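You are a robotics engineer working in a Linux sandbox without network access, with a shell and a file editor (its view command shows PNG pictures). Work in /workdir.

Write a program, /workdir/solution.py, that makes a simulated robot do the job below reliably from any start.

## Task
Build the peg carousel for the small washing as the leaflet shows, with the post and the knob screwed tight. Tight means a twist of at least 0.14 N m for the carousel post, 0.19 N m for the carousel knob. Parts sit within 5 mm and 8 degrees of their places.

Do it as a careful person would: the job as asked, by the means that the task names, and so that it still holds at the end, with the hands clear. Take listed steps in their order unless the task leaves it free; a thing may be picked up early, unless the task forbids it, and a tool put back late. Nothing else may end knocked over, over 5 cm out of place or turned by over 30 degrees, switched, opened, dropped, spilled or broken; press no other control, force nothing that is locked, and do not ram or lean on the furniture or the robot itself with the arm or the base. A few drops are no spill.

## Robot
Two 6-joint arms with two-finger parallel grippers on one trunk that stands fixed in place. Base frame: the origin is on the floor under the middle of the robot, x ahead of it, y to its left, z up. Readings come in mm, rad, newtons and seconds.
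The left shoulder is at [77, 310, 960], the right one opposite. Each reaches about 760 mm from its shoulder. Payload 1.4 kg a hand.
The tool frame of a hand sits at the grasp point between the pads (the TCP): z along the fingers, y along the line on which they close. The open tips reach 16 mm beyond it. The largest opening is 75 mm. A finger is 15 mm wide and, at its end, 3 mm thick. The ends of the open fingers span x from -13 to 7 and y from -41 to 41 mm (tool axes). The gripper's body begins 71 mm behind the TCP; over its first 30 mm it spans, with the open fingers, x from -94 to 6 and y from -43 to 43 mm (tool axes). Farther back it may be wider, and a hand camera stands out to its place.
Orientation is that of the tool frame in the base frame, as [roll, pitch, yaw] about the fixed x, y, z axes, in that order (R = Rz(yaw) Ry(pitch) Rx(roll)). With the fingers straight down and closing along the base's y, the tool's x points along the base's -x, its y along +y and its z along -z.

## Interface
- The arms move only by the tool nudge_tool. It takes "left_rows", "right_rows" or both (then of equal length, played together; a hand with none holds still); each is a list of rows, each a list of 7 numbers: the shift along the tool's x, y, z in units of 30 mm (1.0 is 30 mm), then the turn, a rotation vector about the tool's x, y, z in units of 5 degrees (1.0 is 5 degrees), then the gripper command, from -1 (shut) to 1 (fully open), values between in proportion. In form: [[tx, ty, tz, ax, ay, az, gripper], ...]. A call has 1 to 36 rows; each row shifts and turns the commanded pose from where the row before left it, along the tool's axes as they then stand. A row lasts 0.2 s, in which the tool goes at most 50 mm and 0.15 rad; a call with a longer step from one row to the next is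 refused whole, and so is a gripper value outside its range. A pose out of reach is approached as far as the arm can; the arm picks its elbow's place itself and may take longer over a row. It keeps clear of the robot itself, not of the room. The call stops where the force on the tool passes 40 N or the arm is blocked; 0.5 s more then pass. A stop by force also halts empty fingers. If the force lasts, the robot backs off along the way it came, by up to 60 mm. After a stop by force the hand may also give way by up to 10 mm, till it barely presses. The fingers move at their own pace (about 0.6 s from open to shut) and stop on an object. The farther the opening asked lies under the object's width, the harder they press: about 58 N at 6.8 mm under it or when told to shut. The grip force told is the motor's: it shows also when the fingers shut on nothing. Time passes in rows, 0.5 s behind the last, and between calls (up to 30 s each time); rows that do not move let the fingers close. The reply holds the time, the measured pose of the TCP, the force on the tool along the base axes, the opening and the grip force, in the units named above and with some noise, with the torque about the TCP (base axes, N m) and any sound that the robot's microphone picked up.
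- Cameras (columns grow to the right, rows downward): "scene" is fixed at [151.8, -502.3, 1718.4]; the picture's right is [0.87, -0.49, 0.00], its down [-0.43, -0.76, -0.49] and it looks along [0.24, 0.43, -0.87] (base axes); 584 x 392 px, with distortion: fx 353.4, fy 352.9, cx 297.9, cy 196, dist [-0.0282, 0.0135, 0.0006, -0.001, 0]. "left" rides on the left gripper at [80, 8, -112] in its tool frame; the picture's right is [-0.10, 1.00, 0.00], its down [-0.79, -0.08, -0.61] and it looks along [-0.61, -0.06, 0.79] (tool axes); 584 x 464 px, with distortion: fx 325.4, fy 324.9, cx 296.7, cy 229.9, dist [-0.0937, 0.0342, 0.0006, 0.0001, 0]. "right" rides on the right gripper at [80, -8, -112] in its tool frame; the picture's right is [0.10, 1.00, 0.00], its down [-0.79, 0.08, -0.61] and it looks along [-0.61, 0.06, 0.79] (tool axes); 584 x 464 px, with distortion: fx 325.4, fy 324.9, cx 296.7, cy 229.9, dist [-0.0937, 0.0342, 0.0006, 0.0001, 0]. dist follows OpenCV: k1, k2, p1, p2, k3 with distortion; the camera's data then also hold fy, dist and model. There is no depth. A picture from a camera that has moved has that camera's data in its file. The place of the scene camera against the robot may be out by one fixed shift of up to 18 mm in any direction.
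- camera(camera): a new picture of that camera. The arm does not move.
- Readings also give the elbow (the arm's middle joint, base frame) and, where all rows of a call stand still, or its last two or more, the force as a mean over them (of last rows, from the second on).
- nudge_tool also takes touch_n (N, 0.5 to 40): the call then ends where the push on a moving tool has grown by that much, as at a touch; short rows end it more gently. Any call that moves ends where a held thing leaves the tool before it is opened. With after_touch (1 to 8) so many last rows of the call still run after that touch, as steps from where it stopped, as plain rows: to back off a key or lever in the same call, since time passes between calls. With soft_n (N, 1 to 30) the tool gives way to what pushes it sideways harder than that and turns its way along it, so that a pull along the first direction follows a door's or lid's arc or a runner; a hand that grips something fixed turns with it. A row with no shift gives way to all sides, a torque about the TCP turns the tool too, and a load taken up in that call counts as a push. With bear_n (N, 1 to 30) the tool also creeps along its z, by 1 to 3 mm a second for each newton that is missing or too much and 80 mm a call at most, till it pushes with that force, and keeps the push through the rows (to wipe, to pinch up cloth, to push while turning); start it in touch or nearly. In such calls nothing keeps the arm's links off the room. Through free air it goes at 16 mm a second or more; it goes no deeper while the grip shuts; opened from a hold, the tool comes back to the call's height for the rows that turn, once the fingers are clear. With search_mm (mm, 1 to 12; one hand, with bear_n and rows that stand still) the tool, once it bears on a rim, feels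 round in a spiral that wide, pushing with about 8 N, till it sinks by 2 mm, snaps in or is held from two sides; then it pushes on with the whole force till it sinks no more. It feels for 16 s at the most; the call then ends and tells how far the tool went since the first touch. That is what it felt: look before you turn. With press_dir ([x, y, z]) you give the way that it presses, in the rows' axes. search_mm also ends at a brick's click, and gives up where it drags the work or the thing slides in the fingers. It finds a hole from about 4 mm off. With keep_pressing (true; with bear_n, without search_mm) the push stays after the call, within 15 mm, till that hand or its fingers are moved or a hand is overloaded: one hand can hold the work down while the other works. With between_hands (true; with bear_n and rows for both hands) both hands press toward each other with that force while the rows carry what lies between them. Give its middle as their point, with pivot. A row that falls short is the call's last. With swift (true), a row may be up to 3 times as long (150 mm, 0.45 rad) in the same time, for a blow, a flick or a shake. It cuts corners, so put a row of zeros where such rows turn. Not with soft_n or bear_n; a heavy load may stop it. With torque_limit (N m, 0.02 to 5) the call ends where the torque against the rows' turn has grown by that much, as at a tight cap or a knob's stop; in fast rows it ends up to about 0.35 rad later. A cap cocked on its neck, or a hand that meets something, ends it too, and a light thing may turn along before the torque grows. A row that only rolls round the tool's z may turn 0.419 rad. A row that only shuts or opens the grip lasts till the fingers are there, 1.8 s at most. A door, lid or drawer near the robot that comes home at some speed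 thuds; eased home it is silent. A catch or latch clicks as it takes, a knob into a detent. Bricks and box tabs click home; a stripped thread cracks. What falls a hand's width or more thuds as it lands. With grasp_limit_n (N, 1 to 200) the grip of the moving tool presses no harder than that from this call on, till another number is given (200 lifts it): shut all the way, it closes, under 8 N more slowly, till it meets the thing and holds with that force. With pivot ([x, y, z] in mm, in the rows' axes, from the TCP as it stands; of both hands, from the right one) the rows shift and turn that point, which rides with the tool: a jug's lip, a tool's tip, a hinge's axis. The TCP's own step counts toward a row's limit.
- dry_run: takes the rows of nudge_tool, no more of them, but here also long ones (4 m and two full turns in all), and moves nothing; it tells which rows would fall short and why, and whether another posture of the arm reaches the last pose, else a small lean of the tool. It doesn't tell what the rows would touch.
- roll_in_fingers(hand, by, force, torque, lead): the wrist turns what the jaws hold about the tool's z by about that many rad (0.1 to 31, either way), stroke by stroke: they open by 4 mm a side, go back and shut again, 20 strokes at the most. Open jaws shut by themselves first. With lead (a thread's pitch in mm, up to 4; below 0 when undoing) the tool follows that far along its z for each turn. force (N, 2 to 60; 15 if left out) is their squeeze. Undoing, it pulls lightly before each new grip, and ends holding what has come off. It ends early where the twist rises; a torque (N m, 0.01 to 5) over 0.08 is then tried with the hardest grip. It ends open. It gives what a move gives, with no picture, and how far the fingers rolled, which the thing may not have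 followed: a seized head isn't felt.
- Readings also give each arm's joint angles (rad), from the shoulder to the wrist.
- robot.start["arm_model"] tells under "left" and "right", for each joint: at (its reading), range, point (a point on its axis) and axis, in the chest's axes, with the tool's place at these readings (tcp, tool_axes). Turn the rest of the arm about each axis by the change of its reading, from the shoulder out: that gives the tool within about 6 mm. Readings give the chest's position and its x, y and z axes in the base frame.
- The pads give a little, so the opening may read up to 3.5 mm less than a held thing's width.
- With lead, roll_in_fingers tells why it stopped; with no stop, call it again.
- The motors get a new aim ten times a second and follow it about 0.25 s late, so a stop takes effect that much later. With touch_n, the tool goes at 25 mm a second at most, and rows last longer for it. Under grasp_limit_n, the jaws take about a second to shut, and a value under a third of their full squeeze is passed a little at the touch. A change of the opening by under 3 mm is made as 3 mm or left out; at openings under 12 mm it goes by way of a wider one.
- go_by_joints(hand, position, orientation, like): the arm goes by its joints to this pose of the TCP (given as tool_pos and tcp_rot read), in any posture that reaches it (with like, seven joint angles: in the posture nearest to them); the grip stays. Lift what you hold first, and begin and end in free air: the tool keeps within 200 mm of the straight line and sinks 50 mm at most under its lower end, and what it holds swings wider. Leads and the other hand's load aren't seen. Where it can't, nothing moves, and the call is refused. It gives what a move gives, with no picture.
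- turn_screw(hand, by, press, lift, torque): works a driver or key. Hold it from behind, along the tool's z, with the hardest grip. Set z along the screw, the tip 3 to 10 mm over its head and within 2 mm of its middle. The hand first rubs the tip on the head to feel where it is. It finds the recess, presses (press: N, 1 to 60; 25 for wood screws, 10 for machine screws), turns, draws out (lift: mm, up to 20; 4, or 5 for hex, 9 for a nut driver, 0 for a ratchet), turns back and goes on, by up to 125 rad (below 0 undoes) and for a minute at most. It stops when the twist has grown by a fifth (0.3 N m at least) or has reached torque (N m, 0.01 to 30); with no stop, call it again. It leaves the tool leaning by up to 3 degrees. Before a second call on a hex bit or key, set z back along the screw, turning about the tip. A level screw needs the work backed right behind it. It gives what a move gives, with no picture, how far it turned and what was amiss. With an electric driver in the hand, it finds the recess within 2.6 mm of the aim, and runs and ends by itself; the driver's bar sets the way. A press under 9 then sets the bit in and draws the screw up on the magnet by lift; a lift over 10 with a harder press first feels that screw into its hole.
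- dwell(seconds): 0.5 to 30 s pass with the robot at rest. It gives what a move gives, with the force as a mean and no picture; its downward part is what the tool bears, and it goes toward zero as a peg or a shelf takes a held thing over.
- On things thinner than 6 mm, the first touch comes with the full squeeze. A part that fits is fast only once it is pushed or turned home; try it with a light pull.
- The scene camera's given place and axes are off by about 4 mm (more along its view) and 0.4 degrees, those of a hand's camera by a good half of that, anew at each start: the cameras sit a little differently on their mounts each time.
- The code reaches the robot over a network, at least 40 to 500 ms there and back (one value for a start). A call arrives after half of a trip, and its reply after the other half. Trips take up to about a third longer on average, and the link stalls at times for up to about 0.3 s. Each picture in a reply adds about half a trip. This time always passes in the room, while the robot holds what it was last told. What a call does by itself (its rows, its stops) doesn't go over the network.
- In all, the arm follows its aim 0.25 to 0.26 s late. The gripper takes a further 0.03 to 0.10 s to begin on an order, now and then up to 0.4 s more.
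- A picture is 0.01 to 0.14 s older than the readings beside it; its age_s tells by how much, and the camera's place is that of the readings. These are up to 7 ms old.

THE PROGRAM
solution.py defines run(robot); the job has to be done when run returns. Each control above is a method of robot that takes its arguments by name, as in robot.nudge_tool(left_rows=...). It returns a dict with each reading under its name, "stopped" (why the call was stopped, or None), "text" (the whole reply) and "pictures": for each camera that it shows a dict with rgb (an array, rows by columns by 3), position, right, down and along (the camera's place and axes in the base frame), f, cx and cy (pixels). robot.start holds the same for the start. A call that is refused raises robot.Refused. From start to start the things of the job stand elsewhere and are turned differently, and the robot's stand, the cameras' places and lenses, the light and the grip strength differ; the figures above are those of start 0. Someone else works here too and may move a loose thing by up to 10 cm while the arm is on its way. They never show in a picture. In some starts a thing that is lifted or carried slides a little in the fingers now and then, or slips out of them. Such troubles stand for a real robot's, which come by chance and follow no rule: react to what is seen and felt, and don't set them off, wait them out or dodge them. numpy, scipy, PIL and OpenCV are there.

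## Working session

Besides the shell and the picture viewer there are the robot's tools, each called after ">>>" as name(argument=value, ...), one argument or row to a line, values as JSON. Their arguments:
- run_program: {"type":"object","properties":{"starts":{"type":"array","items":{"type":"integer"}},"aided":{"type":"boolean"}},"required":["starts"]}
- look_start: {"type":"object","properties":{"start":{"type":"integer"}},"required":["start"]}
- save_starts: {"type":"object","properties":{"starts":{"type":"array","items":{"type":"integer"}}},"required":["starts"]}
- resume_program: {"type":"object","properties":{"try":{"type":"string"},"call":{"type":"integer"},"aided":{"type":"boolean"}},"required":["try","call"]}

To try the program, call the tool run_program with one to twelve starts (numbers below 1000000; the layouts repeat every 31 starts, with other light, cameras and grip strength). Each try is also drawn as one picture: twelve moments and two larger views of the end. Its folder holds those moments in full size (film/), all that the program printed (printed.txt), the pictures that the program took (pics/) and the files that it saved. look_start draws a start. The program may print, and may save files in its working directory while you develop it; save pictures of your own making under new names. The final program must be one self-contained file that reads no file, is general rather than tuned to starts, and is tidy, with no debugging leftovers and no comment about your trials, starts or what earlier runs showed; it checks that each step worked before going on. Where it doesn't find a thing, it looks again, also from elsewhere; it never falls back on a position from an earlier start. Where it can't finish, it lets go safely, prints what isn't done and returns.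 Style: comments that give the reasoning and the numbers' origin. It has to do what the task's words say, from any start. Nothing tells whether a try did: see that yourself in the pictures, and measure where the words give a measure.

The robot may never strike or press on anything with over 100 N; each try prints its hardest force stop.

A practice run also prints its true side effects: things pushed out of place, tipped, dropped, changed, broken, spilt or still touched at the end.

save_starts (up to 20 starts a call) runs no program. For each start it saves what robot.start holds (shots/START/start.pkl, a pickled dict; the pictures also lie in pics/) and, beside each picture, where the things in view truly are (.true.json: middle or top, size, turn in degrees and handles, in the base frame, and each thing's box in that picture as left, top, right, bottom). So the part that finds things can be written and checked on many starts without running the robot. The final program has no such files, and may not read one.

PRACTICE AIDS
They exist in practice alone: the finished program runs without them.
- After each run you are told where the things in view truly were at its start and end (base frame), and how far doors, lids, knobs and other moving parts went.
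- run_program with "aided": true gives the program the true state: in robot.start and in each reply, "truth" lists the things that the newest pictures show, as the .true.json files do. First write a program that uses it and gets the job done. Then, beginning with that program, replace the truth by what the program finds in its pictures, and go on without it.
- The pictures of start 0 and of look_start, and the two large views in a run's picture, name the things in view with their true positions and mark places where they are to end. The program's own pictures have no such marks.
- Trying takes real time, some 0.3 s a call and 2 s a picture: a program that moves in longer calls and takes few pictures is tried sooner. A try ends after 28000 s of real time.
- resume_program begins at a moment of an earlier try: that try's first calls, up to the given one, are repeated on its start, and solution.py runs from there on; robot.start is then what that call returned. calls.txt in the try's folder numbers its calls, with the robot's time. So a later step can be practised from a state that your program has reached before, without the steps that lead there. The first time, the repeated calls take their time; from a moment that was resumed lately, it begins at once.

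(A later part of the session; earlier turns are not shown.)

```bash
cd /workdir/dev; wc -l src/*.py hz.py; cat src/a_geometry.py
```

```text
   195 src/a_geometry.py
   251 src/b_shapes.py
   250 src/c_picture.py
   304 src/d_world.py
   194 src/e_finder.py
   273 src/f_hands.py
   276 src/g_moves.py
   433 src/h_job.py
   129 hz.py
  2305 total
"""Builds the peg carousel in the leaflet's order: dish, post, hub, arms, clamp disc, knob, pegs.

The fits leave 0.5 to 0.8 mm a side, while the hands lie some millimetres and degrees from where
they are read. So the edges of the parts' known shapes are fitted to every picture of the hand
cameras, and one Kalman filter holds the places of all parts together with the errors of both arms.
Lengths are in mm; angles are in degrees where a name or a comment doesn't say rad.
"""
import contextlib
import copy
import itertools

import cv2
import numpy as np
from scipy.sparse.csgraph import dijkstra
from scipy.spatial import ConvexHull
from scipy.spatial.distance import cdist
from scipy.spatial.transform import Rotation


class Trouble(Exception):
    """A step did not work out."""


class NoWay(Trouble):
    """A pose can't be reached by a clear way; nothing has moved."""


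# ------------------------------------------------------------------------------------- poses

UP = np.array([0.0, 0.0, 1.0])
DEG = np.pi / 180


def rot(v):
    return cv2.Rodrigues(np.array(v, float))[0]


def rotvec(R):
    return Rotation.from_matrix(R).as_rotvec()


def pose(R=np.eye(3), p=(0, 0, 0)):
    T = np.eye(4)
    T[:3, :3], T[:3, 3] = R, p
    return T


def at(x=0, y=0, z=0, yaw=0):
    return pose(rot(UP * yaw * DEG), (x, y, z))


def turn(x=0, y=0, z=0):
    return pose(rot(np.array([x, y, z]) * DEG))


def inv(T):
    return pose(T[:3, :3].T, -T[:3, :3].T @ T[:3, 3])


def apply(T, points):
    return np.asarray(points, float) @ T[:3, :3].T + T[:3, 3]


def moved(T, shift):
    return pose(T[:3, :3], T[:3, 3] + shift)


def raised(T, height):
    return moved(T, UP * height)


def from_step(d):
    """The pose of a step: three mm and a rotation vector in rad."""
    return pose(rot(d[3:]), d[:3])


def to_step(T):
    return np.r_[T[:3, 3], rotvec(T[:3, :3])]


def skew(v):
    return np.array([[0, -v[2], v[1]], [v[2], 0, -v[0]], [-v[1], v[0], 0]])


def adjoint(T):
    """Turns a small step in the frame T into the same step in the frame around it."""
    A = np.zeros((6, 6))
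    A[:3, :3] = A[3:, 3:] = T[:3, :3]
    A[:3, 3:] = skew(T[:3, 3]) @ T[:3, :3]
    return A


def spread(mm, degrees):
    """The covariance of a step, from its standard deviations along and about the three axes."""
    return np.diag(np.r_[np.ones(3) * mm, np.ones(3) * DEG * degrees] ** 2)


def wrap(angle, period=360):
    return (angle + period / 2) % period - period / 2


def bearing(v):
    return np.arctan2(v[1], v[0]) / DEG


def yaw_of(T):
    return bearing(T[:3, 0])


def tilt_of(T):
    return np.arccos(np.clip(T[2, 2], -1, 1)) / DEG


def apart(A, B):
    """The level distance of two poses."""
    return float(np.hypot(*(A[:2, 3] - B[:2, 3])))


def upright(T):
    return at(*T[:3, 3], yaw_of(T))


def pointing(heading, pitch=0, lean=0):
    """A tool that points down with its camera looking along heading, pitched ahead and leant aside."""
    return turn(z=heading) @ turn(y=-pitch) @ turn(x=lean) @ pose(np.diag([-1.0, 1, -1]))


def between(A, B, mm=30, degrees=6):
    """The poses on the straight way from A to B, without A."""
    shift, spin = B[:3, 3] - A[:3, 3], rotvec(A[:3, :3].T @ B[:3, :3])
    n = int(max(1, np.ceil(np.linalg.norm(shift) / mm), np.ceil(np.linalg.norm(spin) / DEG / degrees)))
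    return [pose(A[:3, :3] @ rot(spin * i / n), A[:3, 3] + shift * i / n) for i in range(1, n + 1)]


# -------------------------------------------------------------------------------- kinematics
# The lengths and ranges are those of robot.start["arm_model"], the same for both arms. The joints
# are counted here as heading, shoulder, elbow, wrist pitch, wrist yaw and roll, in rad.

BASES = {"left": np.array([60.0, 300, 960]), "right": np.array([60.0, -300, 960])}
SHOULDER_OUT, UPPER_ARM, FOREARM, WRIST_LINK, ELBOW_ZERO = 20.0, 264.0, 252.24, 74.0, 0.2401
WRIST_TO_TCP = np.array([44.0, 0, 166.3])
JOINT_LOW = np.array([-2.5, -1.52, 0.49, -1.52, -1.52, -2.04])  # the elbow is not driven straighter than 0.49
JOINT_HIGH = np.array([2.5, 2.04, 3.03, 1.52, 1.52, 2.04])


def joints_for(side, T):
    """The joint angles for a tool pose, or for an array of them; the elbow comes out straight where out of reach."""
    wx, wy, wz = np.moveaxis(T[..., :3, 3] - T[..., :3, :3] @ WRIST_TO_TCP - BASES[side], -1, 0)
    heading = np.arctan2(wy, wx)
    c, s = np.cos(heading)[..., None], np.sin(heading)[..., None]
    # The tool's three axes along the arm's plane, across it and upward.
    out, across, up = c * T[..., 0, :3] + s * T[..., 1, :3], c * T[..., 1, :3] - s * T[..., 0, :3], T[..., 2, :3]
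    link = np.arctan2(out[..., 2], up[..., 2]) % (2 * np.pi)
    r, z = np.hypot(wx, wy) - SHOULDER_OUT - WRIST_LINK * np.sin(link), wz - WRIST_LINK * np.cos(link)
    bend = np.arccos(np.clip((r * r + z * z - UPPER_ARM ** 2 - FOREARM ** 2) / (2 * UPPER_ARM * FOREARM), -1, 1))
    shoulder = np.arctan2(r, z) - np.arctan2(FOREARM * np.sin(bend), UPPER_ARM + FOREARM * np.cos(bend))
    yaw_axis = np.cos(link)[..., None] * out - np.sin(link)[..., None] * up
    return np.stack([heading, shoulder, bend + ELBOW_ZERO, link - shoulder - bend - ELBOW_ZERO,
                     np.arcsin(np.clip(across[..., 2], -1, 1)), np.arctan2(yaw_axis[..., 1], yaw_axis[..., 0])], -1)


def chain(side, q):
    """The tool pose, a point on each joint's axis and the axes."""
    c, s = np.cos(q[0]), np.sin(q[0])
    out, left = np.array([c, s, 0]), np.array([-s, c, 0])
    link = q[1] + q[2] + q[3]

    def along(angle):
        return np.sin(angle) * out + np.cos(angle) * UP

    shoulder = BASES[side] + SHOULDER_OUT * out
    elbow = shoulder + UPPER_ARM * along(q[1])
    pitch = elbow + FOREARM * along(q[1] + q[2] - ELBOW_ZERO)
    wrist = pitch + WRIST_LINK * along(link)
    yaw_axis = along(link + np.pi / 2)
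    z = np.cos(q[4]) * along(link) + np.sin(q[4]) * left
    y = np.cos(q[4]) * left - np.sin(q[4]) * along(link)
    c, s = np.cos(q[5]), np.sin(q[5])
    R = np.array([c * yaw_axis - s * y, c * y + s * yaw_axis, z]).T
    return (pose(R, wrist + R @ WRIST_TO_TCP), np.array([BASES[side], shoulder, elbow, pitch, wrist, wrist]),
            np.array([UP, left, left, left, -yaw_axis, -z]))


def joint_room(q):
    """How far (rad) the joint nearest to its end is from it; below 0 the pose can't be reached."""
    return np.minimum(q - JOINT_LOW, JOINT_HIGH - q).min(-1)


def weight_torques(T, points, axes):
    """The joints' torques (N m) from rough link masses (kg); the filter scales them to the sag."""
    centres = np.array([(points[1] + points[2]) / 2, (points[2] + points[3]) / 2, (points[3] + points[4]) / 2,
                        points[4], apply(T, (-35, 0, -85))])
    carried = np.triu(np.ones((6, 6)))[:, 1:] * [1.2, 1.0, 0.45, 0.35, 0.7]
    lever = carried @ centres - carried.sum(1)[:, None] * points
    return 9.81e-3 * (lever[:, 0] * axes[:, 1] - lever[:, 1] * axes[:, 0])
```

```bash
cd /workdir/dev; cat src/b_shapes.py
```

```text
# ------------------------------------------------------------------------------------ shapes

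class Shape:
    """A rigid body of boxes and turned profiles, with the edges that a camera sees of it."""

    def __init__(self, colour=None, spacing=2.5):
        self.colour, self.spacing = colour, spacing
        self.points, self.tangents = np.zeros((0, 3)), np.zeros((0, 3))
        self.corners = np.zeros((0, 3))  # they enclose the body
        self.core = np.zeros((0, 3))  # points within it, which show its colour from any side
        self.boxes, self.hulls, self.cones = [], [], np.zeros((0, 4))

    def line(self, a, b, T=np.eye(4)):
        a, b = apply(T, [a, b])
        length = np.linalg.norm(b - a)
        n = max(2, round(length / self.spacing))
        end = min(1.2 / length, 0.3)  # corners are blurred, so the samples keep away from them
        t = end + (1 - 2 * end) * (np.arange(n) + 0.5) / n
        self.points = np.r_[self.points, a + t[:, None] * (b - a)]
        self.tangents = np.r_[self.tangents, np.tile((b - a) / length, (n, 1))]
        return self

    def rect(self, x0, x1, width, z, T=np.eye(4), sides=range(4)):
        c = [(x0, -width / 2, z), (x1, -width / 2, z), (x1, width / 2, z), (x0, width / 2, z)]
        for i in sides:
            self.line(c[i], c[(i + 1) % 4], T)
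        return self

    def uprights(self, xs, width, z0, z1, T=np.eye(4)):
        for x, y in itertools.product(xs, (-width / 2, width / 2)):
            self.line((x, y, z0), (x, y, z1), T)
        return self

    def hull(self, corners, margin=0.0):
        planes = np.unique(ConvexHull(corners).equations.round(6), axis=0)
        self.hulls.append(np.c_[planes[:, :3], margin - planes[:, 3]])
        corners = np.array(corners, float)
        self.corners = np.r_[self.corners, corners + 2 * margin * np.sign(corners - corners.mean(0))]
        return self

    def box(self, x0, x1, y0, y1, z0, z1, T=np.eye(4)):
        half = np.array([x1 - x0, y1 - y0, z1 - z0]) / 2
        self.boxes.append((inv(T @ at(x0 + half[0], y0 + half[1], z0 + half[2])), half))
        normals = np.r_[np.eye(3), -np.eye(3)] @ T[:3, :3].T
        self.hulls.append(np.c_[normals, np.array([x1, y1, z1, -x0, -y0, -z0]) + normals @ T[:3, 3]])
        self.corners = np.r_[self.corners, apply(T, list(itertools.product((x0, x1), (y0, y1), (z0, z1))))]
        return self

    def socket(self, T, length, width, wall, z0, z1, lower_edges=True):
        """Four walls round a hole of that length and width."""
        a, b = length / 2, width / 2
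        for s in (-1, 1):
            self.box(*sorted((s * a, s * (a + wall))), -b - wall, b + wall, z0, z1, T)
            self.box(-a, a, *sorted((s * b, s * (b + wall))), z0, z1, T)
        self.rect(-a, a, width, z1, T)
        for z in (z1, z0) if lower_edges else (z1,):
            self.rect(-a - wall, a + wall, width + 2 * wall, z, T)
        return self.uprights((-a - wall, a + wall), width + 2 * wall, z0, z1, T)

    def turned(self, profile, faint=()):
        """A body of revolution from (radius, height) corners; faint ones give no edge."""
        for i, (r, z) in enumerate(profile):
            if r > 0 and i not in faint:
                a = np.linspace(0, 2 * np.pi, max(8, round(2 * np.pi * r / self.spacing)), endpoint=False)
                self.points = np.r_[self.points, np.c_[r * np.cos(a), r * np.sin(a), z + 0 * a]]
                self.tangents = np.r_[self.tangents, np.c_[-np.sin(a), np.cos(a), 0 * a]]
            a = np.arange(8) * np.pi / 4
            self.corners = np.r_[self.corners, np.c_[1.09 * r * np.cos(a), 1.09 * r * np.sin(a), z + 0 * a]]
        self.cones = np.r_[self.cones, np.c_[profile[:-1], profile[1:]]]
        return self

    def cored(self, *segments):
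        """Adds core points along lines, or round circles given as (radius, height)."""
        for s in segments:
            if np.ndim(s) == 1:
                a = np.linspace(0, 2 * np.pi, 24, endpoint=False)
                self.core = np.r_[self.core, np.c_[s[0] * np.cos(a), s[0] * np.sin(a), s[1] + 0 * a]]
            else:
                self.core = np.r_[self.core, np.linspace(s[0], s[1], 2 + int(np.linalg.norm(np.subtract(*s)) / 4))]
        self.middle = UP * np.median(self.core[:, 2])
        return self

    def finished(self):
        """Notes the body's bounds, and a skin of points about 6 mm apart that stands for it when carried."""
        self.low, self.high = self.corners.min(0), self.corners.max(0)
        points = np.concatenate([self.edges(np.array(eye))[0] for eye in ((900, 0, 0), (0, 900, 0))])
        self.skin = points[np.unique(np.floor(points / 6), axis=0, return_index=True)[1]]
        return self

    def edges(self, eye):
        """Points and tangents of all edges, with the outline of round sides as seen from eye."""
        points, tangents = [self.points], [self.tangents]
        distance, direction = max(np.hypot(eye[0], eye[1]), 1e-6), np.arctan2(eye[1], eye[0])
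        for r0, z0, r1, z1 in self.cones[self.cones[:, 3] - self.cones[:, 1] > 2.5]:
            k = (r1 - r0) / (z1 - z0)
            c = (r0 + k * (eye[2] - z0)) / distance
            if abs(c) < 1:
                n = max(2, round((z1 - z0) / self.spacing))
                z = z0 + (z1 - z0) * (np.arange(n) + 0.5) / n
                r = r0 + k * (z - z0)
                for a in direction + np.array([-1, 1]) * np.arccos(c):
                    points.append(np.c_[r * np.cos(a), r * np.sin(a), z])
                    tangents.append(np.tile(np.array([k * np.cos(a), k * np.sin(a), 1]) / np.hypot(k, 1), (n, 1)))
        return np.concatenate(points), np.concatenate(tangents)

    def own_edges(self, eye, most):
        """About so many of the edge points and tangents that the body itself doesn't hide from eye."""
        points, tangents = self.edges(eye)
        shown = np.flatnonzero(~self.hides(eye, points))
        shown = shown[::1 + len(shown) // most]
        return points[shown], tangents[shown]

    def hides(self, eye, points, slack=0.6):
        """Which points the body hides from eye; a point within slack of its surface stays seen."""
        ray = points - eye
        length = np.linalg.norm(ray, axis=1)
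        ray, end = ray / length[:, None], length - slack
        hidden = np.zeros(len(points), bool)
        with np.errstate(all="ignore"):
            for planes in self.hulls:
                rate = ray @ planes[:, :3].T
                t = (planes[:, 3] - 0.03 - planes[:, :3] @ eye) / rate
                entry, leave = np.where(rate < 0, t, 0).max(1), np.where(rate >= 0, t, 1e9).min(1)
                hidden |= (entry < leave) & (entry < end)
            for r0, z0, r1, z1 in self.cones:
                if z0 == z1:
                    t = (z0 - eye[2]) / ray[:, 2]
                    r = np.hypot(eye[0] + t * ray[:, 0], eye[1] + t * ray[:, 1])
                    hidden |= (t > 0) & (t < end) & (r > min(r0, r1)) & (r < max(r0, r1))
                    continue
                k = (r1 - r0) / (z1 - z0)
                r = r0 + k * (eye[2] - z0)
                a = ray[:, 0] ** 2 + ray[:, 1] ** 2 - (k * ray[:, 2]) ** 2
                b = ray[:, :2] @ eye[:2] - r * k * ray[:, 2]
                root = np.sqrt(b * b - a * (eye[0] ** 2 + eye[1] ** 2 - r * r))
                for t in ((-b - root) / a, (-b + root) / a):
                    z = eye[2] + t * ray[:, 2]
                    hidden |= (t > 0) & (t < end) & (z > min(z0, z1)) & (z < max(z0, z1))
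        return hidden

    def beyond(self, points, gap):
        """Whether all points are that far outside the body's bounds."""
        return (np.maximum(self.low - points, points - self.high).max(1) > gap).all()

    def distance(self, points):
        """How far each point is from the body; 0 within it."""
        d = np.full(len(points), 1e9)
        for T, half in self.boxes:
            d = np.minimum(d, np.linalg.norm(np.maximum(np.abs(apply(T, points)) - half, 0), axis=1))
        if len(self.cones):
            p = np.c_[np.hypot(points[:, 0], points[:, 1]), points[:, 2]][:, None] - self.cones[:, :2]
            side = self.cones[:, 2:] - self.cones[:, :2]
            t = np.clip((p * side).sum(2) / (side * side).sum(1), 0, 1)
            with np.errstate(all="ignore"):
                s = p[..., 1] / side[:, 1]
                inside = ((s >= 0) & (s < 1) & (s * side[:, 0] > p[..., 0])).sum(1) % 2 == 1
            d = np.minimum(d, np.where(inside, 0, np.linalg.norm(p - t[..., None] * side, axis=2).min(1)))
        return d


# The kit's measures, taken from close pictures of its parts. Each part's origin is under its middle.
TABLE_Z, TRAY_Z = 755.0, 761.0
SOCKETS = [at(yaw=60 * k) @ at(31) for k in range(6)]  # on the hub
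TENON_X, EYE_X = -55.5, 52.8  # along an arm
PEG_HOLDERS = [at(x, y) for y in (-124.2, -62.2, -0.2) for x in (-95, -33)]  # from their tray's middle
POST_HOLDER = at(85, 116)
ARM_RESTS = [at(6, y) for y in range(-134, 87, 44)]


def make_shapes():
    foot = Shape("pale", 3.5).turned(
        [(0, 0), (75, 0), (75, 16), (71, 20), (8.5, 20), (8.5, 23.7), (3.1, 23.7), (3.1, 32), (0, 32)], faint=(1,))
    dish = Shape("teal", 3.5).turned([(10, 0), (56, 0), (66, 22), (62.9, 22), (53.9, 3.9), (10, 3.9), (10, 0)], (6,))
    post = Shape("pale").turned([(0, 0), (11, 0), (11, 11.5), (11, 150), (7, 150), (7, 200.6), (5.5, 202), (3.8, 202),
                                 (3.8, 209), (3, 210), (0, 210)], faint=(4, 6, 7, 8))
    hub = Shape("pale").turned([(7.5, 0), (44, 0), (44, 4), (12, 4), (12, 47.8), (7.5, 47.8), (7.5, 0)], (0, 3, 6))
    for T in SOCKETS:
        hub.socket(T, 16.1, 11.1, 2.65, 4, 25.9, lower_edges=False)
    arm = Shape("teal").box(-63, -48.5, -4.85, 4.85, 0, 34).box(-63, 42.5, -4.85, 4.85, 22.6, 34)
    arm.socket(at(EYE_X), 14.6, 11.6, 2.95, 20.4, 34).rect(-63, 42.5, 9.7, 34, sides=(0, 2, 3))
    arm.rect(-48.5, 42.5, 9.7, 22.6, sides=(0, 2)).rect(-63, -48.5, 9.7, 0)
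    arm.uprights([-63], 9.7, 0, 34).uprights([-48.5], 9.7, 0, 22.6)
    disc = Shape("pale").turned([(12.7, 0), (41, 0), (41, 3), (18, 3), (18, 13.8), (12.7, 13.8), (12.7, 0)], (6,))
    knob = Shape("teal", 2).turned([(0, 0), (17, 0), (17, 17), (12.1, 21.7), (0, 21.7)])
    peg = Shape("yellow", 2).turned([(0, 50), (10.5, 50), (10.5, 61), (8, 64), (0, 64)], faint=(2,))
    peg.box(-6.5, 6.5, -4.9, 4.9, 0, 50).uprights((-6.5, 6.5), 9.8, 0, 48).rect(-6.5, 6.5, 9.8, 0)
    peg_tray, arm_tray = Shape(None, 3), Shape(None, 3)
    for tray in (peg_tray, arm_tray):
        for s in (-1, 1):
            tray.box(*sorted((s * 127, s * 134)), -169, 169, -6, 10).box(-134, 134, *sorted((s * 162, s * 169)), -6, 10)
        tray.box(-134, 134, -169, 169, -6, -1)
    for T in PEG_HOLDERS:
        peg_tray.socket(T, 15.2, 11.8, 2.7, 0, 23.8)
    peg_tray.socket(POST_HOLDER, 24.1, 24.1, 2.55, 0, 40)
    for T in ARM_RESTS:
        T = T @ at(EYE_X)
        arm_tray.box(-10, 10, -9.8, 9.8, 0, 20.4, T).rect(-10, 10, 19.6, 20.4, T).uprights((-10, 10), 19.6, 0, 20, T)
    kit = {"foot": foot.cored((30, 18), (60, 18)), "dish": dish.cored((30, 2), (48, 2)), "post": post.cored([(0, 0, 10), (0, 0, 195)]),
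           "hub": hub.cored((10, 44), (18, 2)), "arm": arm.cored([(-55, 0, 28), (40, 0, 28)], [(-55, 0, 5), (-55, 0, 20)]),
           "disc": disc.cored((30, 2)), "knob": knob.cored((8, 13)), "peg": peg.cored((7, 52), [(-4, 0, 4), (-4, 0, 44)], [(4, 0, 4), (4, 0, 44)]),
           "peg tray": peg_tray, "arm tray": arm_tray,
           "leaflet": Shape().box(0, 10, -250, 250, 0, 330, turn(y=15)).rect(0, 10, 500, 0)}
    return {kind: shape.finished() for kind, shape in kit.items()}


SHAPES = make_shapes()
SLEEVE = Shape().box(-9, 9, -9, 9, -1, 24)  # stands for a peg's holder before the tray is found

# A finger's cross-sections as the cameras show them: z, x from, x to and thickness, in tool axes.
FINGER = [(16, -7, 6, 3.5), (0, -20, 6.5, 6), (-12, -32, 7, 7.8), (-30, -55, 7.6, 14), (-47, -100, 8.2, 20.5),
          (-64, -102, 10, 26)]


def hand_outline(opening):
    """The gripper, a little enlarged, as that which hides things from its own camera."""
    hand = Shape().box(-100, 13, -opening / 2 - 31, opening / 2 + 31, -135, -60)
    for s, (a, b) in itertools.product((-1, 1), zip(FINGER, FINGER[1:])):
        hand.hull([(x, s * (opening / 2 + y), z) for z, x0, x1, thick in (a, b) for x in (x0, x1) for y in (0, thick)], 1.2)
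    return hand


def finger_edges(opening):
    """The fingers' straight edges; where they show tells how the camera sits on the hand."""
    fingers = Shape(None, 2.2)
    for s in (-1, 1):
        for a, b in (((6, 3.5, 14), (6.3, 7.3, -9)), ((7.1, 9.05, -17), (8.1, 20.4, -47)), ((6, 0, 15.7), (6, 3, 15.7)),
                     ((-9.7, 0.4, 12), (-29.9, 1.5, -8)), ((5.4, 0.4, 12), (8.3, 1.5, -40))):
            fingers.line(*[(x, s * (opening / 2 + y), z) for x, y, z in (a, b)])
    return fingers


def hand_balls(opening):
    """Balls (x, y, z, radius) that cover the fingers, the gripper's body and the camera on its stalk."""
    balls = []
    table = np.array(FINGER)[::-1]
    for z in (16, 12, 8, 4, 0, -5, -10, -16, -23, -30, -38, -47, -56, -64):
        x0, x1, thick = (np.interp(z, table[:, 0], table[:, k]) for k in (1, 2, 3))
        for x, y, s in itertools.product(np.linspace(x0, x1, 2 + int((x1 - x0) / (6 - z / 7))), (0, thick), (-1, 1)):
            balls.append((x, s * (opening / 2 + y), z, 0))
    balls = [(x, y, z, max(0, -z / 12)) for x, y, z, _ in balls]  # farther from the tips, more room is left
    balls += [(x, y, z, 15) for x in range(-84, 1, 21) for y in (-33, -11, 11, 33) for z in (-72, -90)]
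    balls += [(-44, 0, z, 38) for z in (-105, -135, -165)] + [(x, 0, -114, 15) for x in (-5, 10, 25, 40, 55)]
    return np.array(balls + [(84, 0, -117, 29)])


def link_balls(points, axes):
    """Balls that cover the forearm and the wrist with its yaw motor, in the base frame."""
    forearm = [(*p, 45) for p in np.linspace(points[2], points[3], 6)]
    return np.array(forearm + [(*(points[4] + axes[4] * out), 36) for out in (45, 72)])
```

```bash
cd /workdir/dev; cat src/d_world.py
```

```text
# -------------------------------------------------------------------------------- the filter

UNMISTAKABLE = ("foot", "dish", "hub", "disc")  # large, and there is only one of each


class Thing:
    """A part or a tray. T is its pose in the base frame, or in the tool frame of the hand that holds it."""

    def __init__(self, kind, T, index):
        self.kind, self.shape, self.T, self.index = kind, SHAPES[kind], T, index
        self.holder = None
        self.fitted = False  # it is on the carousel
        self.doubted = False  # it is no longer where T says; it stays an obstacle there till it is found again
        self.sight = None  # what the newest picture showed of it: True, False (it isn't there) or None

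    def lies(self):
        return tilt_of(self.T) > 45


class World:
    """An error-state Kalman filter over the poses of all things and the errors of both arms.

    An arm's errors are: an offset of each joint, a shift of its base, the sag of each joint under the
    arm's weight, the seat of its camera, some play in each joint that fades as the arm moves on, and
    the noise of the newest reading.
    """
    OFFSET, SHIFT, SAG, SEAT, PLAY, NOISE = (slice(*s) for s in itertools.pairwise((0, 6, 9, 15, 21, 27, 33)))
    PLAY_SIGMA = np.array([0.1, 0.1, 0.12, 0.15, 0.2, 0.25]) * DEG
    NOISE_SIGMA = np.r_[[0.3] * 3, [0.06 * DEG] * 3]
    # The task gives 2 to 6 degrees at the hand (mostly from the wrist), and 2 mm and 0.25 degrees for a camera.
    PRIOR = np.r_[np.array([0.7, 1, 1.3, 3, 2.5, 2.5]) * DEG, [9] * 3, 1e-5, 0.003, 0.003, 0.01, 0.01, 0.01,
                  [2.2] * 3, [0.25 * DEG] * 3, PLAY_SIGMA, NOISE_SIGMA]

    def __init__(self, mounts, joints):
        self.mounts, self.joints = mounts, dict(joints)
        self.index = {side: np.arange(33) + 33 * k for k, side in enumerate(BASES)}
        self.errors = {side: np.zeros(33) for side in BASES}
        self.cov = np.diag(np.tile(self.PRIOR, 2) ** 2)
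        self.things = []
        self.charted = TABLE_Z + 225  # below this height there may be things not yet found; the post is the tallest

    # The arms

    def fading(self, side, q):
        return np.exp(-np.abs(q - self.joints[side]).sum() / 0.8)

    def bent(self, side, q, torques):
        e = self.errors[side]
        return e[self.OFFSET] + e[self.SAG] * torques + e[self.PLAY] * self.fading(side, q)

    def true_chain(self, side, q):
        """chain() as the arm truly stands when its joints read q."""
        T, points, axes = chain(side, q + self.bent(side, q, weight_torques(*chain(side, q))))
        shift = self.errors[side][self.SHIFT]
        return moved(T, shift), points + shift, axes

    def tool(self, side):
        return self.true_chain(side, self.joints[side])[0] @ from_step(self.errors[side][self.NOISE])

    def joints_for(self, side, T):
        """What the joints have to read for the tool to be truly at T."""
        true = joints_for(side, moved(T, -self.errors[side][self.SHIFT]))
        torques = weight_torques(*chain(side, true))
        return true - self.bent(side, true - self.bent(side, true, torques), torques)

    def rough_joints(self, side, T):
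        e = self.errors[side]
        return joints_for(side, at(*-e[self.SHIFT]) @ T) - e[self.OFFSET]

    def joint_room(self, side, q):
        """The commands end at the joints' read range, and the stops are where the joints truly are."""
        return np.minimum(joint_room(q), joint_room(q + self.errors[side][self.OFFSET] * [0, 0, 0, 1, 1, 1]))

    def follow(self, side, q):
        """Takes a new reading of the joints."""
        for part, keep, sigma in ((self.PLAY, self.fading(side, q), self.PLAY_SIGMA), (self.NOISE, 0, self.NOISE_SIGMA)):
            index = self.index[side][part]
            self.errors[side][part] *= keep
            self.cov[index] *= keep
            self.cov[:, index] *= keep
            self.cov[index, index] += (1 - keep ** 2) * sigma ** 2
        self.joints[side] = q

    def tool_rates(self, side):
        """The step of the tool, in its own axes, for a change of the state."""
        q = self.joints[side]
        T, points, axes = self.true_chain(side, q)
        back = T[:3, :3].T
        J = np.r_[back @ np.cross(axes, T[:3, 3] - points).T, back @ axes.T]
        rates = np.zeros((6, len(self.cov)))
        rates[:, self.index[side]] = np.c_[J, np.r_[back, np.zeros((3, 3))], J * weight_torques(*chain(side, q)),
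                                           np.zeros((6, 6)), J, np.eye(6)]
        return rates

    def mount(self, side):
        return self.mounts[side] @ from_step(self.errors[side][self.SEAT])

    # The things

    def all(self, kind, **state):
        return [t for t in self.things if t.kind == kind and all(getattr(t, k) == v for k, v in state.items())]

    def one(self, kind):
        return next(iter(self.all(kind)), None)

    def place(self, thing):
        return self.tool(thing.holder) @ thing.T if thing.holder else thing.T

    def unit(self, index):
        return np.eye(len(self.cov))[index]

    def place_rates(self, thing):
        rates = self.unit(thing.index)
        return rates + adjoint(inv(thing.T)) @ self.tool_rates(thing.holder) if thing.holder else rates

    def redefine(self, thing, T, rates, noise, holder=None):
        """Gives a thing a new pose whose error is rates times the state's error, plus noise."""
        row = rates @ self.cov
        own = row @ rates.T + noise
        self.cov[thing.index], self.cov[:, thing.index] = row, row.T
        self.cov[np.ix_(thing.index, thing.index)] = own
        thing.T, thing.holder = T, holder

    def add(self, kind, T, noise):
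        thing = Thing(kind, T, np.arange(6) + len(self.cov))
        self.cov = np.pad(self.cov, (0, 6))
        self.things.append(thing)
        self.reset(thing, T, noise)
        return thing

    def remove(self, thing):
        self.cov = np.delete(np.delete(self.cov, thing.index, 0), thing.index, 1)
        self.things.remove(thing)
        for other in self.things:
            other.index = other.index - 6 * (other.index[0] > thing.index[0])

    def floor(self, point, kind=None):
        """The height on which a part at that point would rest. Till the trays are found, all but the foot is on one."""
        trays = self.all("arm tray") + self.all("peg tray")
        over = any((np.abs(apply(inv(tray.T), point)[:2]) < (130, 165)).all() for tray in trays)
        return TRAY_Z if over or len(trays) < 2 and kind != "foot" else TABLE_Z

    def reset(self, thing, T, noise):
        self.redefine(thing, T, np.zeros((6, len(self.cov))), noise)

    def seat(self, thing, parent, T, noise):
        """The thing now lies at T in its parent's frame."""
        self.redefine(thing, self.place(parent) @ T, adjoint(inv(T)) @ self.place_rates(parent), noise)

    def take(self, thing, side, noise):
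        T = inv(self.tool(side)) @ self.place(thing)
        self.redefine(thing, T, self.place_rates(thing) - adjoint(inv(T)) @ self.tool_rates(side), noise, side)

    def leave(self, thing, noise):
        self.redefine(thing, self.place(thing), self.place_rates(thing), noise)

    def loosen(self, things, noise, frame=None, motion=np.eye(4)):
        """The things have moved as one body, by a motion with that noise, both in the given frame."""
        frame = things[0].T if frame is None else frame
        rates = np.zeros((len(self.cov), 6))
        for thing in things:
            thing.T = frame @ motion @ inv(frame) @ thing.T
            rates[thing.index] = adjoint(inv(thing.T) @ frame)
        self.cov += rates @ noise @ rates.T

    def update(self, rates, info, pull):
        """Takes in a measurement of rates times the state, given by its normal equations."""
        across = self.cov @ rates.T
        gain = across @ np.linalg.inv(np.eye(len(info)) + info @ rates @ across)
        change = gain @ pull
        self.cov -= gain @ info @ across.T
        self.cov = (self.cov + self.cov.T) / 2
        for side in BASES:
            self.errors[side] += change[self.index[side]]
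        for thing in self.things:
            thing.T = thing.T @ from_step(change[thing.index])

    def measure(self, rates, values, sigmas):
        info = np.diag(1 / np.square(np.ones(len(rates)) * sigmas))
        self.update(np.array(rates), info, info @ values)

    # Pictures

    def in_camera(self, side, thing):
        """A thing's pose in a hand camera's frame and its rates; the tool frame itself for no thing."""
        mount = self.mount(side)
        if thing is None:
            T, rates = inv(mount), np.zeros((6, len(self.cov)))
        elif thing.holder == side:
            T, rates = inv(mount) @ thing.T, self.unit(thing.index)
        else:
            T = inv(self.tool(side) @ mount) @ self.place(thing)
            rates = self.place_rates(thing) - adjoint(inv(mount @ T)) @ self.tool_rates(side)
        return T, rates - adjoint(inv(T)) @ self.unit(self.index[side][self.SEAT])

    def bodies(self, side, openings, but=()):
        """All that may hide something from a hand's camera, with the poses in that camera's frame."""
        back = inv(self.tool(side) @ self.mount(side))
        return ([(cached(hand_outline, round(openings[s])), back @ self.tool(s)) for s in BASES]
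                + [(t.shape, back @ self.place(t)) for t in self.things if t not in but and t.kind != "leaflet"])

    def fit(self, picture, side, thing, others, extra=0, shape=None):
        T, rates = self.in_camera(side, thing)
        fit = Fit(picture, shape or thing.shape, T, rates @ self.cov @ rates.T + extra, others)
        fit.state_rates = rates
        return fit

    def see(self, picture, side, openings, focus=(), most=8):
        """Fits the things in focus, those held and so many of the largest that a hand camera's picture shows."""
        for thing in self.things:
            thing.sight = None
            if thing.holder:
                self.loosen([thing], spread(0.08, 0.08), np.eye(4))
        if openings[side] > 40:
            fit = self.fit(picture, side, None, [], shape=finger_edges(openings[side]))
            if fit.quality > 0.55:
                self.accept(fit)
        sizes = {}
        for thing in self.things:
            T = self.in_camera(side, thing)[0]
            points = seen_edges(picture, thing.shape, T, self.bodies(side, openings, [thing]))[0]
            if len(points) >= 12 and np.linalg.norm(T[:3, 3]) < (600 if thing.kind in UNMISTAKABLE else 470):
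                sizes[thing] = np.sum(thing.shape.spacing / apply(T, points)[:, 2]) * (thing.kind != "leaflet")
        order = sorted(filter(sizes.get, sizes), key=sizes.get, reverse=True)
        order = order[:most] + [t for t in order[most:] if t in focus or t.holder]
        # Each fit narrows the search for the next, so those that might take a neighbour for themselves come last.
        for thing in sorted(order, key=lambda t: t.kind not in UNMISTAKABLE):
            others = self.bodies(side, openings, [thing])
            fit = self.fit(picture, side, thing, others)
            if fit.count >= 12 and not fit.good() and (thing in focus or thing.holder):
                fit = self.fit_wider(picture, side, thing, others) or fit
            if fit.count >= 12:
                thing.sight = fit.good(0.7 if thing.doubted else 0)
                if thing.sight:
                    self.accept(fit)
                if thing.shape.colour and thing not in self.carousel()[1:] and not thing.holder and fit.share() > 0.5:
                    thing.doubted = not thing.sight and (thing.doubted or min(fit.quality, fit.colour) < 0.33)
        picture.pose = self.tool(side) @ self.mount(side)

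    def carousel(self):
        return self.all("foot") + [t for t in self.things if t.fitted]

    def rotor(self):
        """The parts that turn on the post."""
        return [t for t in self.things if t.fitted and t.kind in ("hub", "arm", "peg")]

    def spun(self, thing, angle):
        """Where a thing would be with the hub turned by that angle."""
        if angle and thing in self.rotor():
            hub = self.one("hub").T
            return hub @ at(yaw=angle) @ inv(hub) @ thing.T
        return self.place(thing)

    def fit_wider(self, picture, side, thing, others):
        """Looks for a thing as if it had slid in the fingers or been pushed on the table; None if that isn't so."""
        if thing.holder:
            group, frame, noise = [thing], np.eye(4), spread(5, 4)
        elif thing.fitted and thing.kind == "post":  # its two long edges would match any others
            return None
        elif thing in self.carousel():
            group, frame, noise = self.carousel(), self.one("foot").T, spread([7, 7, 0], 0)
        else:
            group, frame, noise = [thing], at(*thing.T[:3, 3]), spread([7, 7, 0], [0, 0, 7])
        A = adjoint(inv(thing.T) @ frame)
        if not self.fit(picture, side, thing, others, A @ noise @ A.T).good(0.6):
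            return None
        self.loosen(group, noise, frame)
        return self.fit(picture, side, thing, others)

    def shaken(self, mm, degrees=0):
        """The carousel was touched: it may have slid that far, and its hub may have turned that much."""
        self.loosen(self.carousel(), spread([mm, mm, 0], 0), self.one("foot").T)
        if degrees and self.rotor():
            self.loosen(self.rotor(), spread(0, [0, 0, degrees]), self.one("hub").T)

    def rocked(self, arms):
        """These fitted arms may have rocked in their sockets, with their pegs."""
        for arm in arms:
            pegs = [peg for peg in self.all("peg", fitted=True) if apart(peg.T, arm.T @ at(EYE_X)) < 20]
            self.loosen([arm] + pegs, spread(0.2, 1.2), arm.T @ at(TENON_X, 0, 11))

    def accept(self, fit):
        """Takes in a fit, but with no more weight than the shapes' own accuracy of about 0.15 mm deserves."""
        centre = fit.points.mean(0)
        size = 2 * np.sqrt(((fit.points - centre) ** 2).sum(1).mean())
        ray = centre - inv(fit.guess)[:3, 3]
        floor = spread(0.08, 0.15 / size / DEG)
        # The post's distance would rest on its width alone, which blur and shade change by some percent.
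        floor[:3, :3] += np.outer(ray, ray) * (0.06 if fit.shape is SHAPES["post"] else 0.15 / size) ** 2
        A = adjoint(at(*centre))
        damping = np.linalg.inv(np.eye(6) + fit.info @ A @ floor @ A.T)
        self.update(fit.state_rates, damping @ fit.info, damping @ fit.pull)


CACHE = {}


def cached(function, *arguments):
    key = (function, arguments)
    if key not in CACHE:
        CACHE[key] = function(*arguments)
    return CACHE[key]
```

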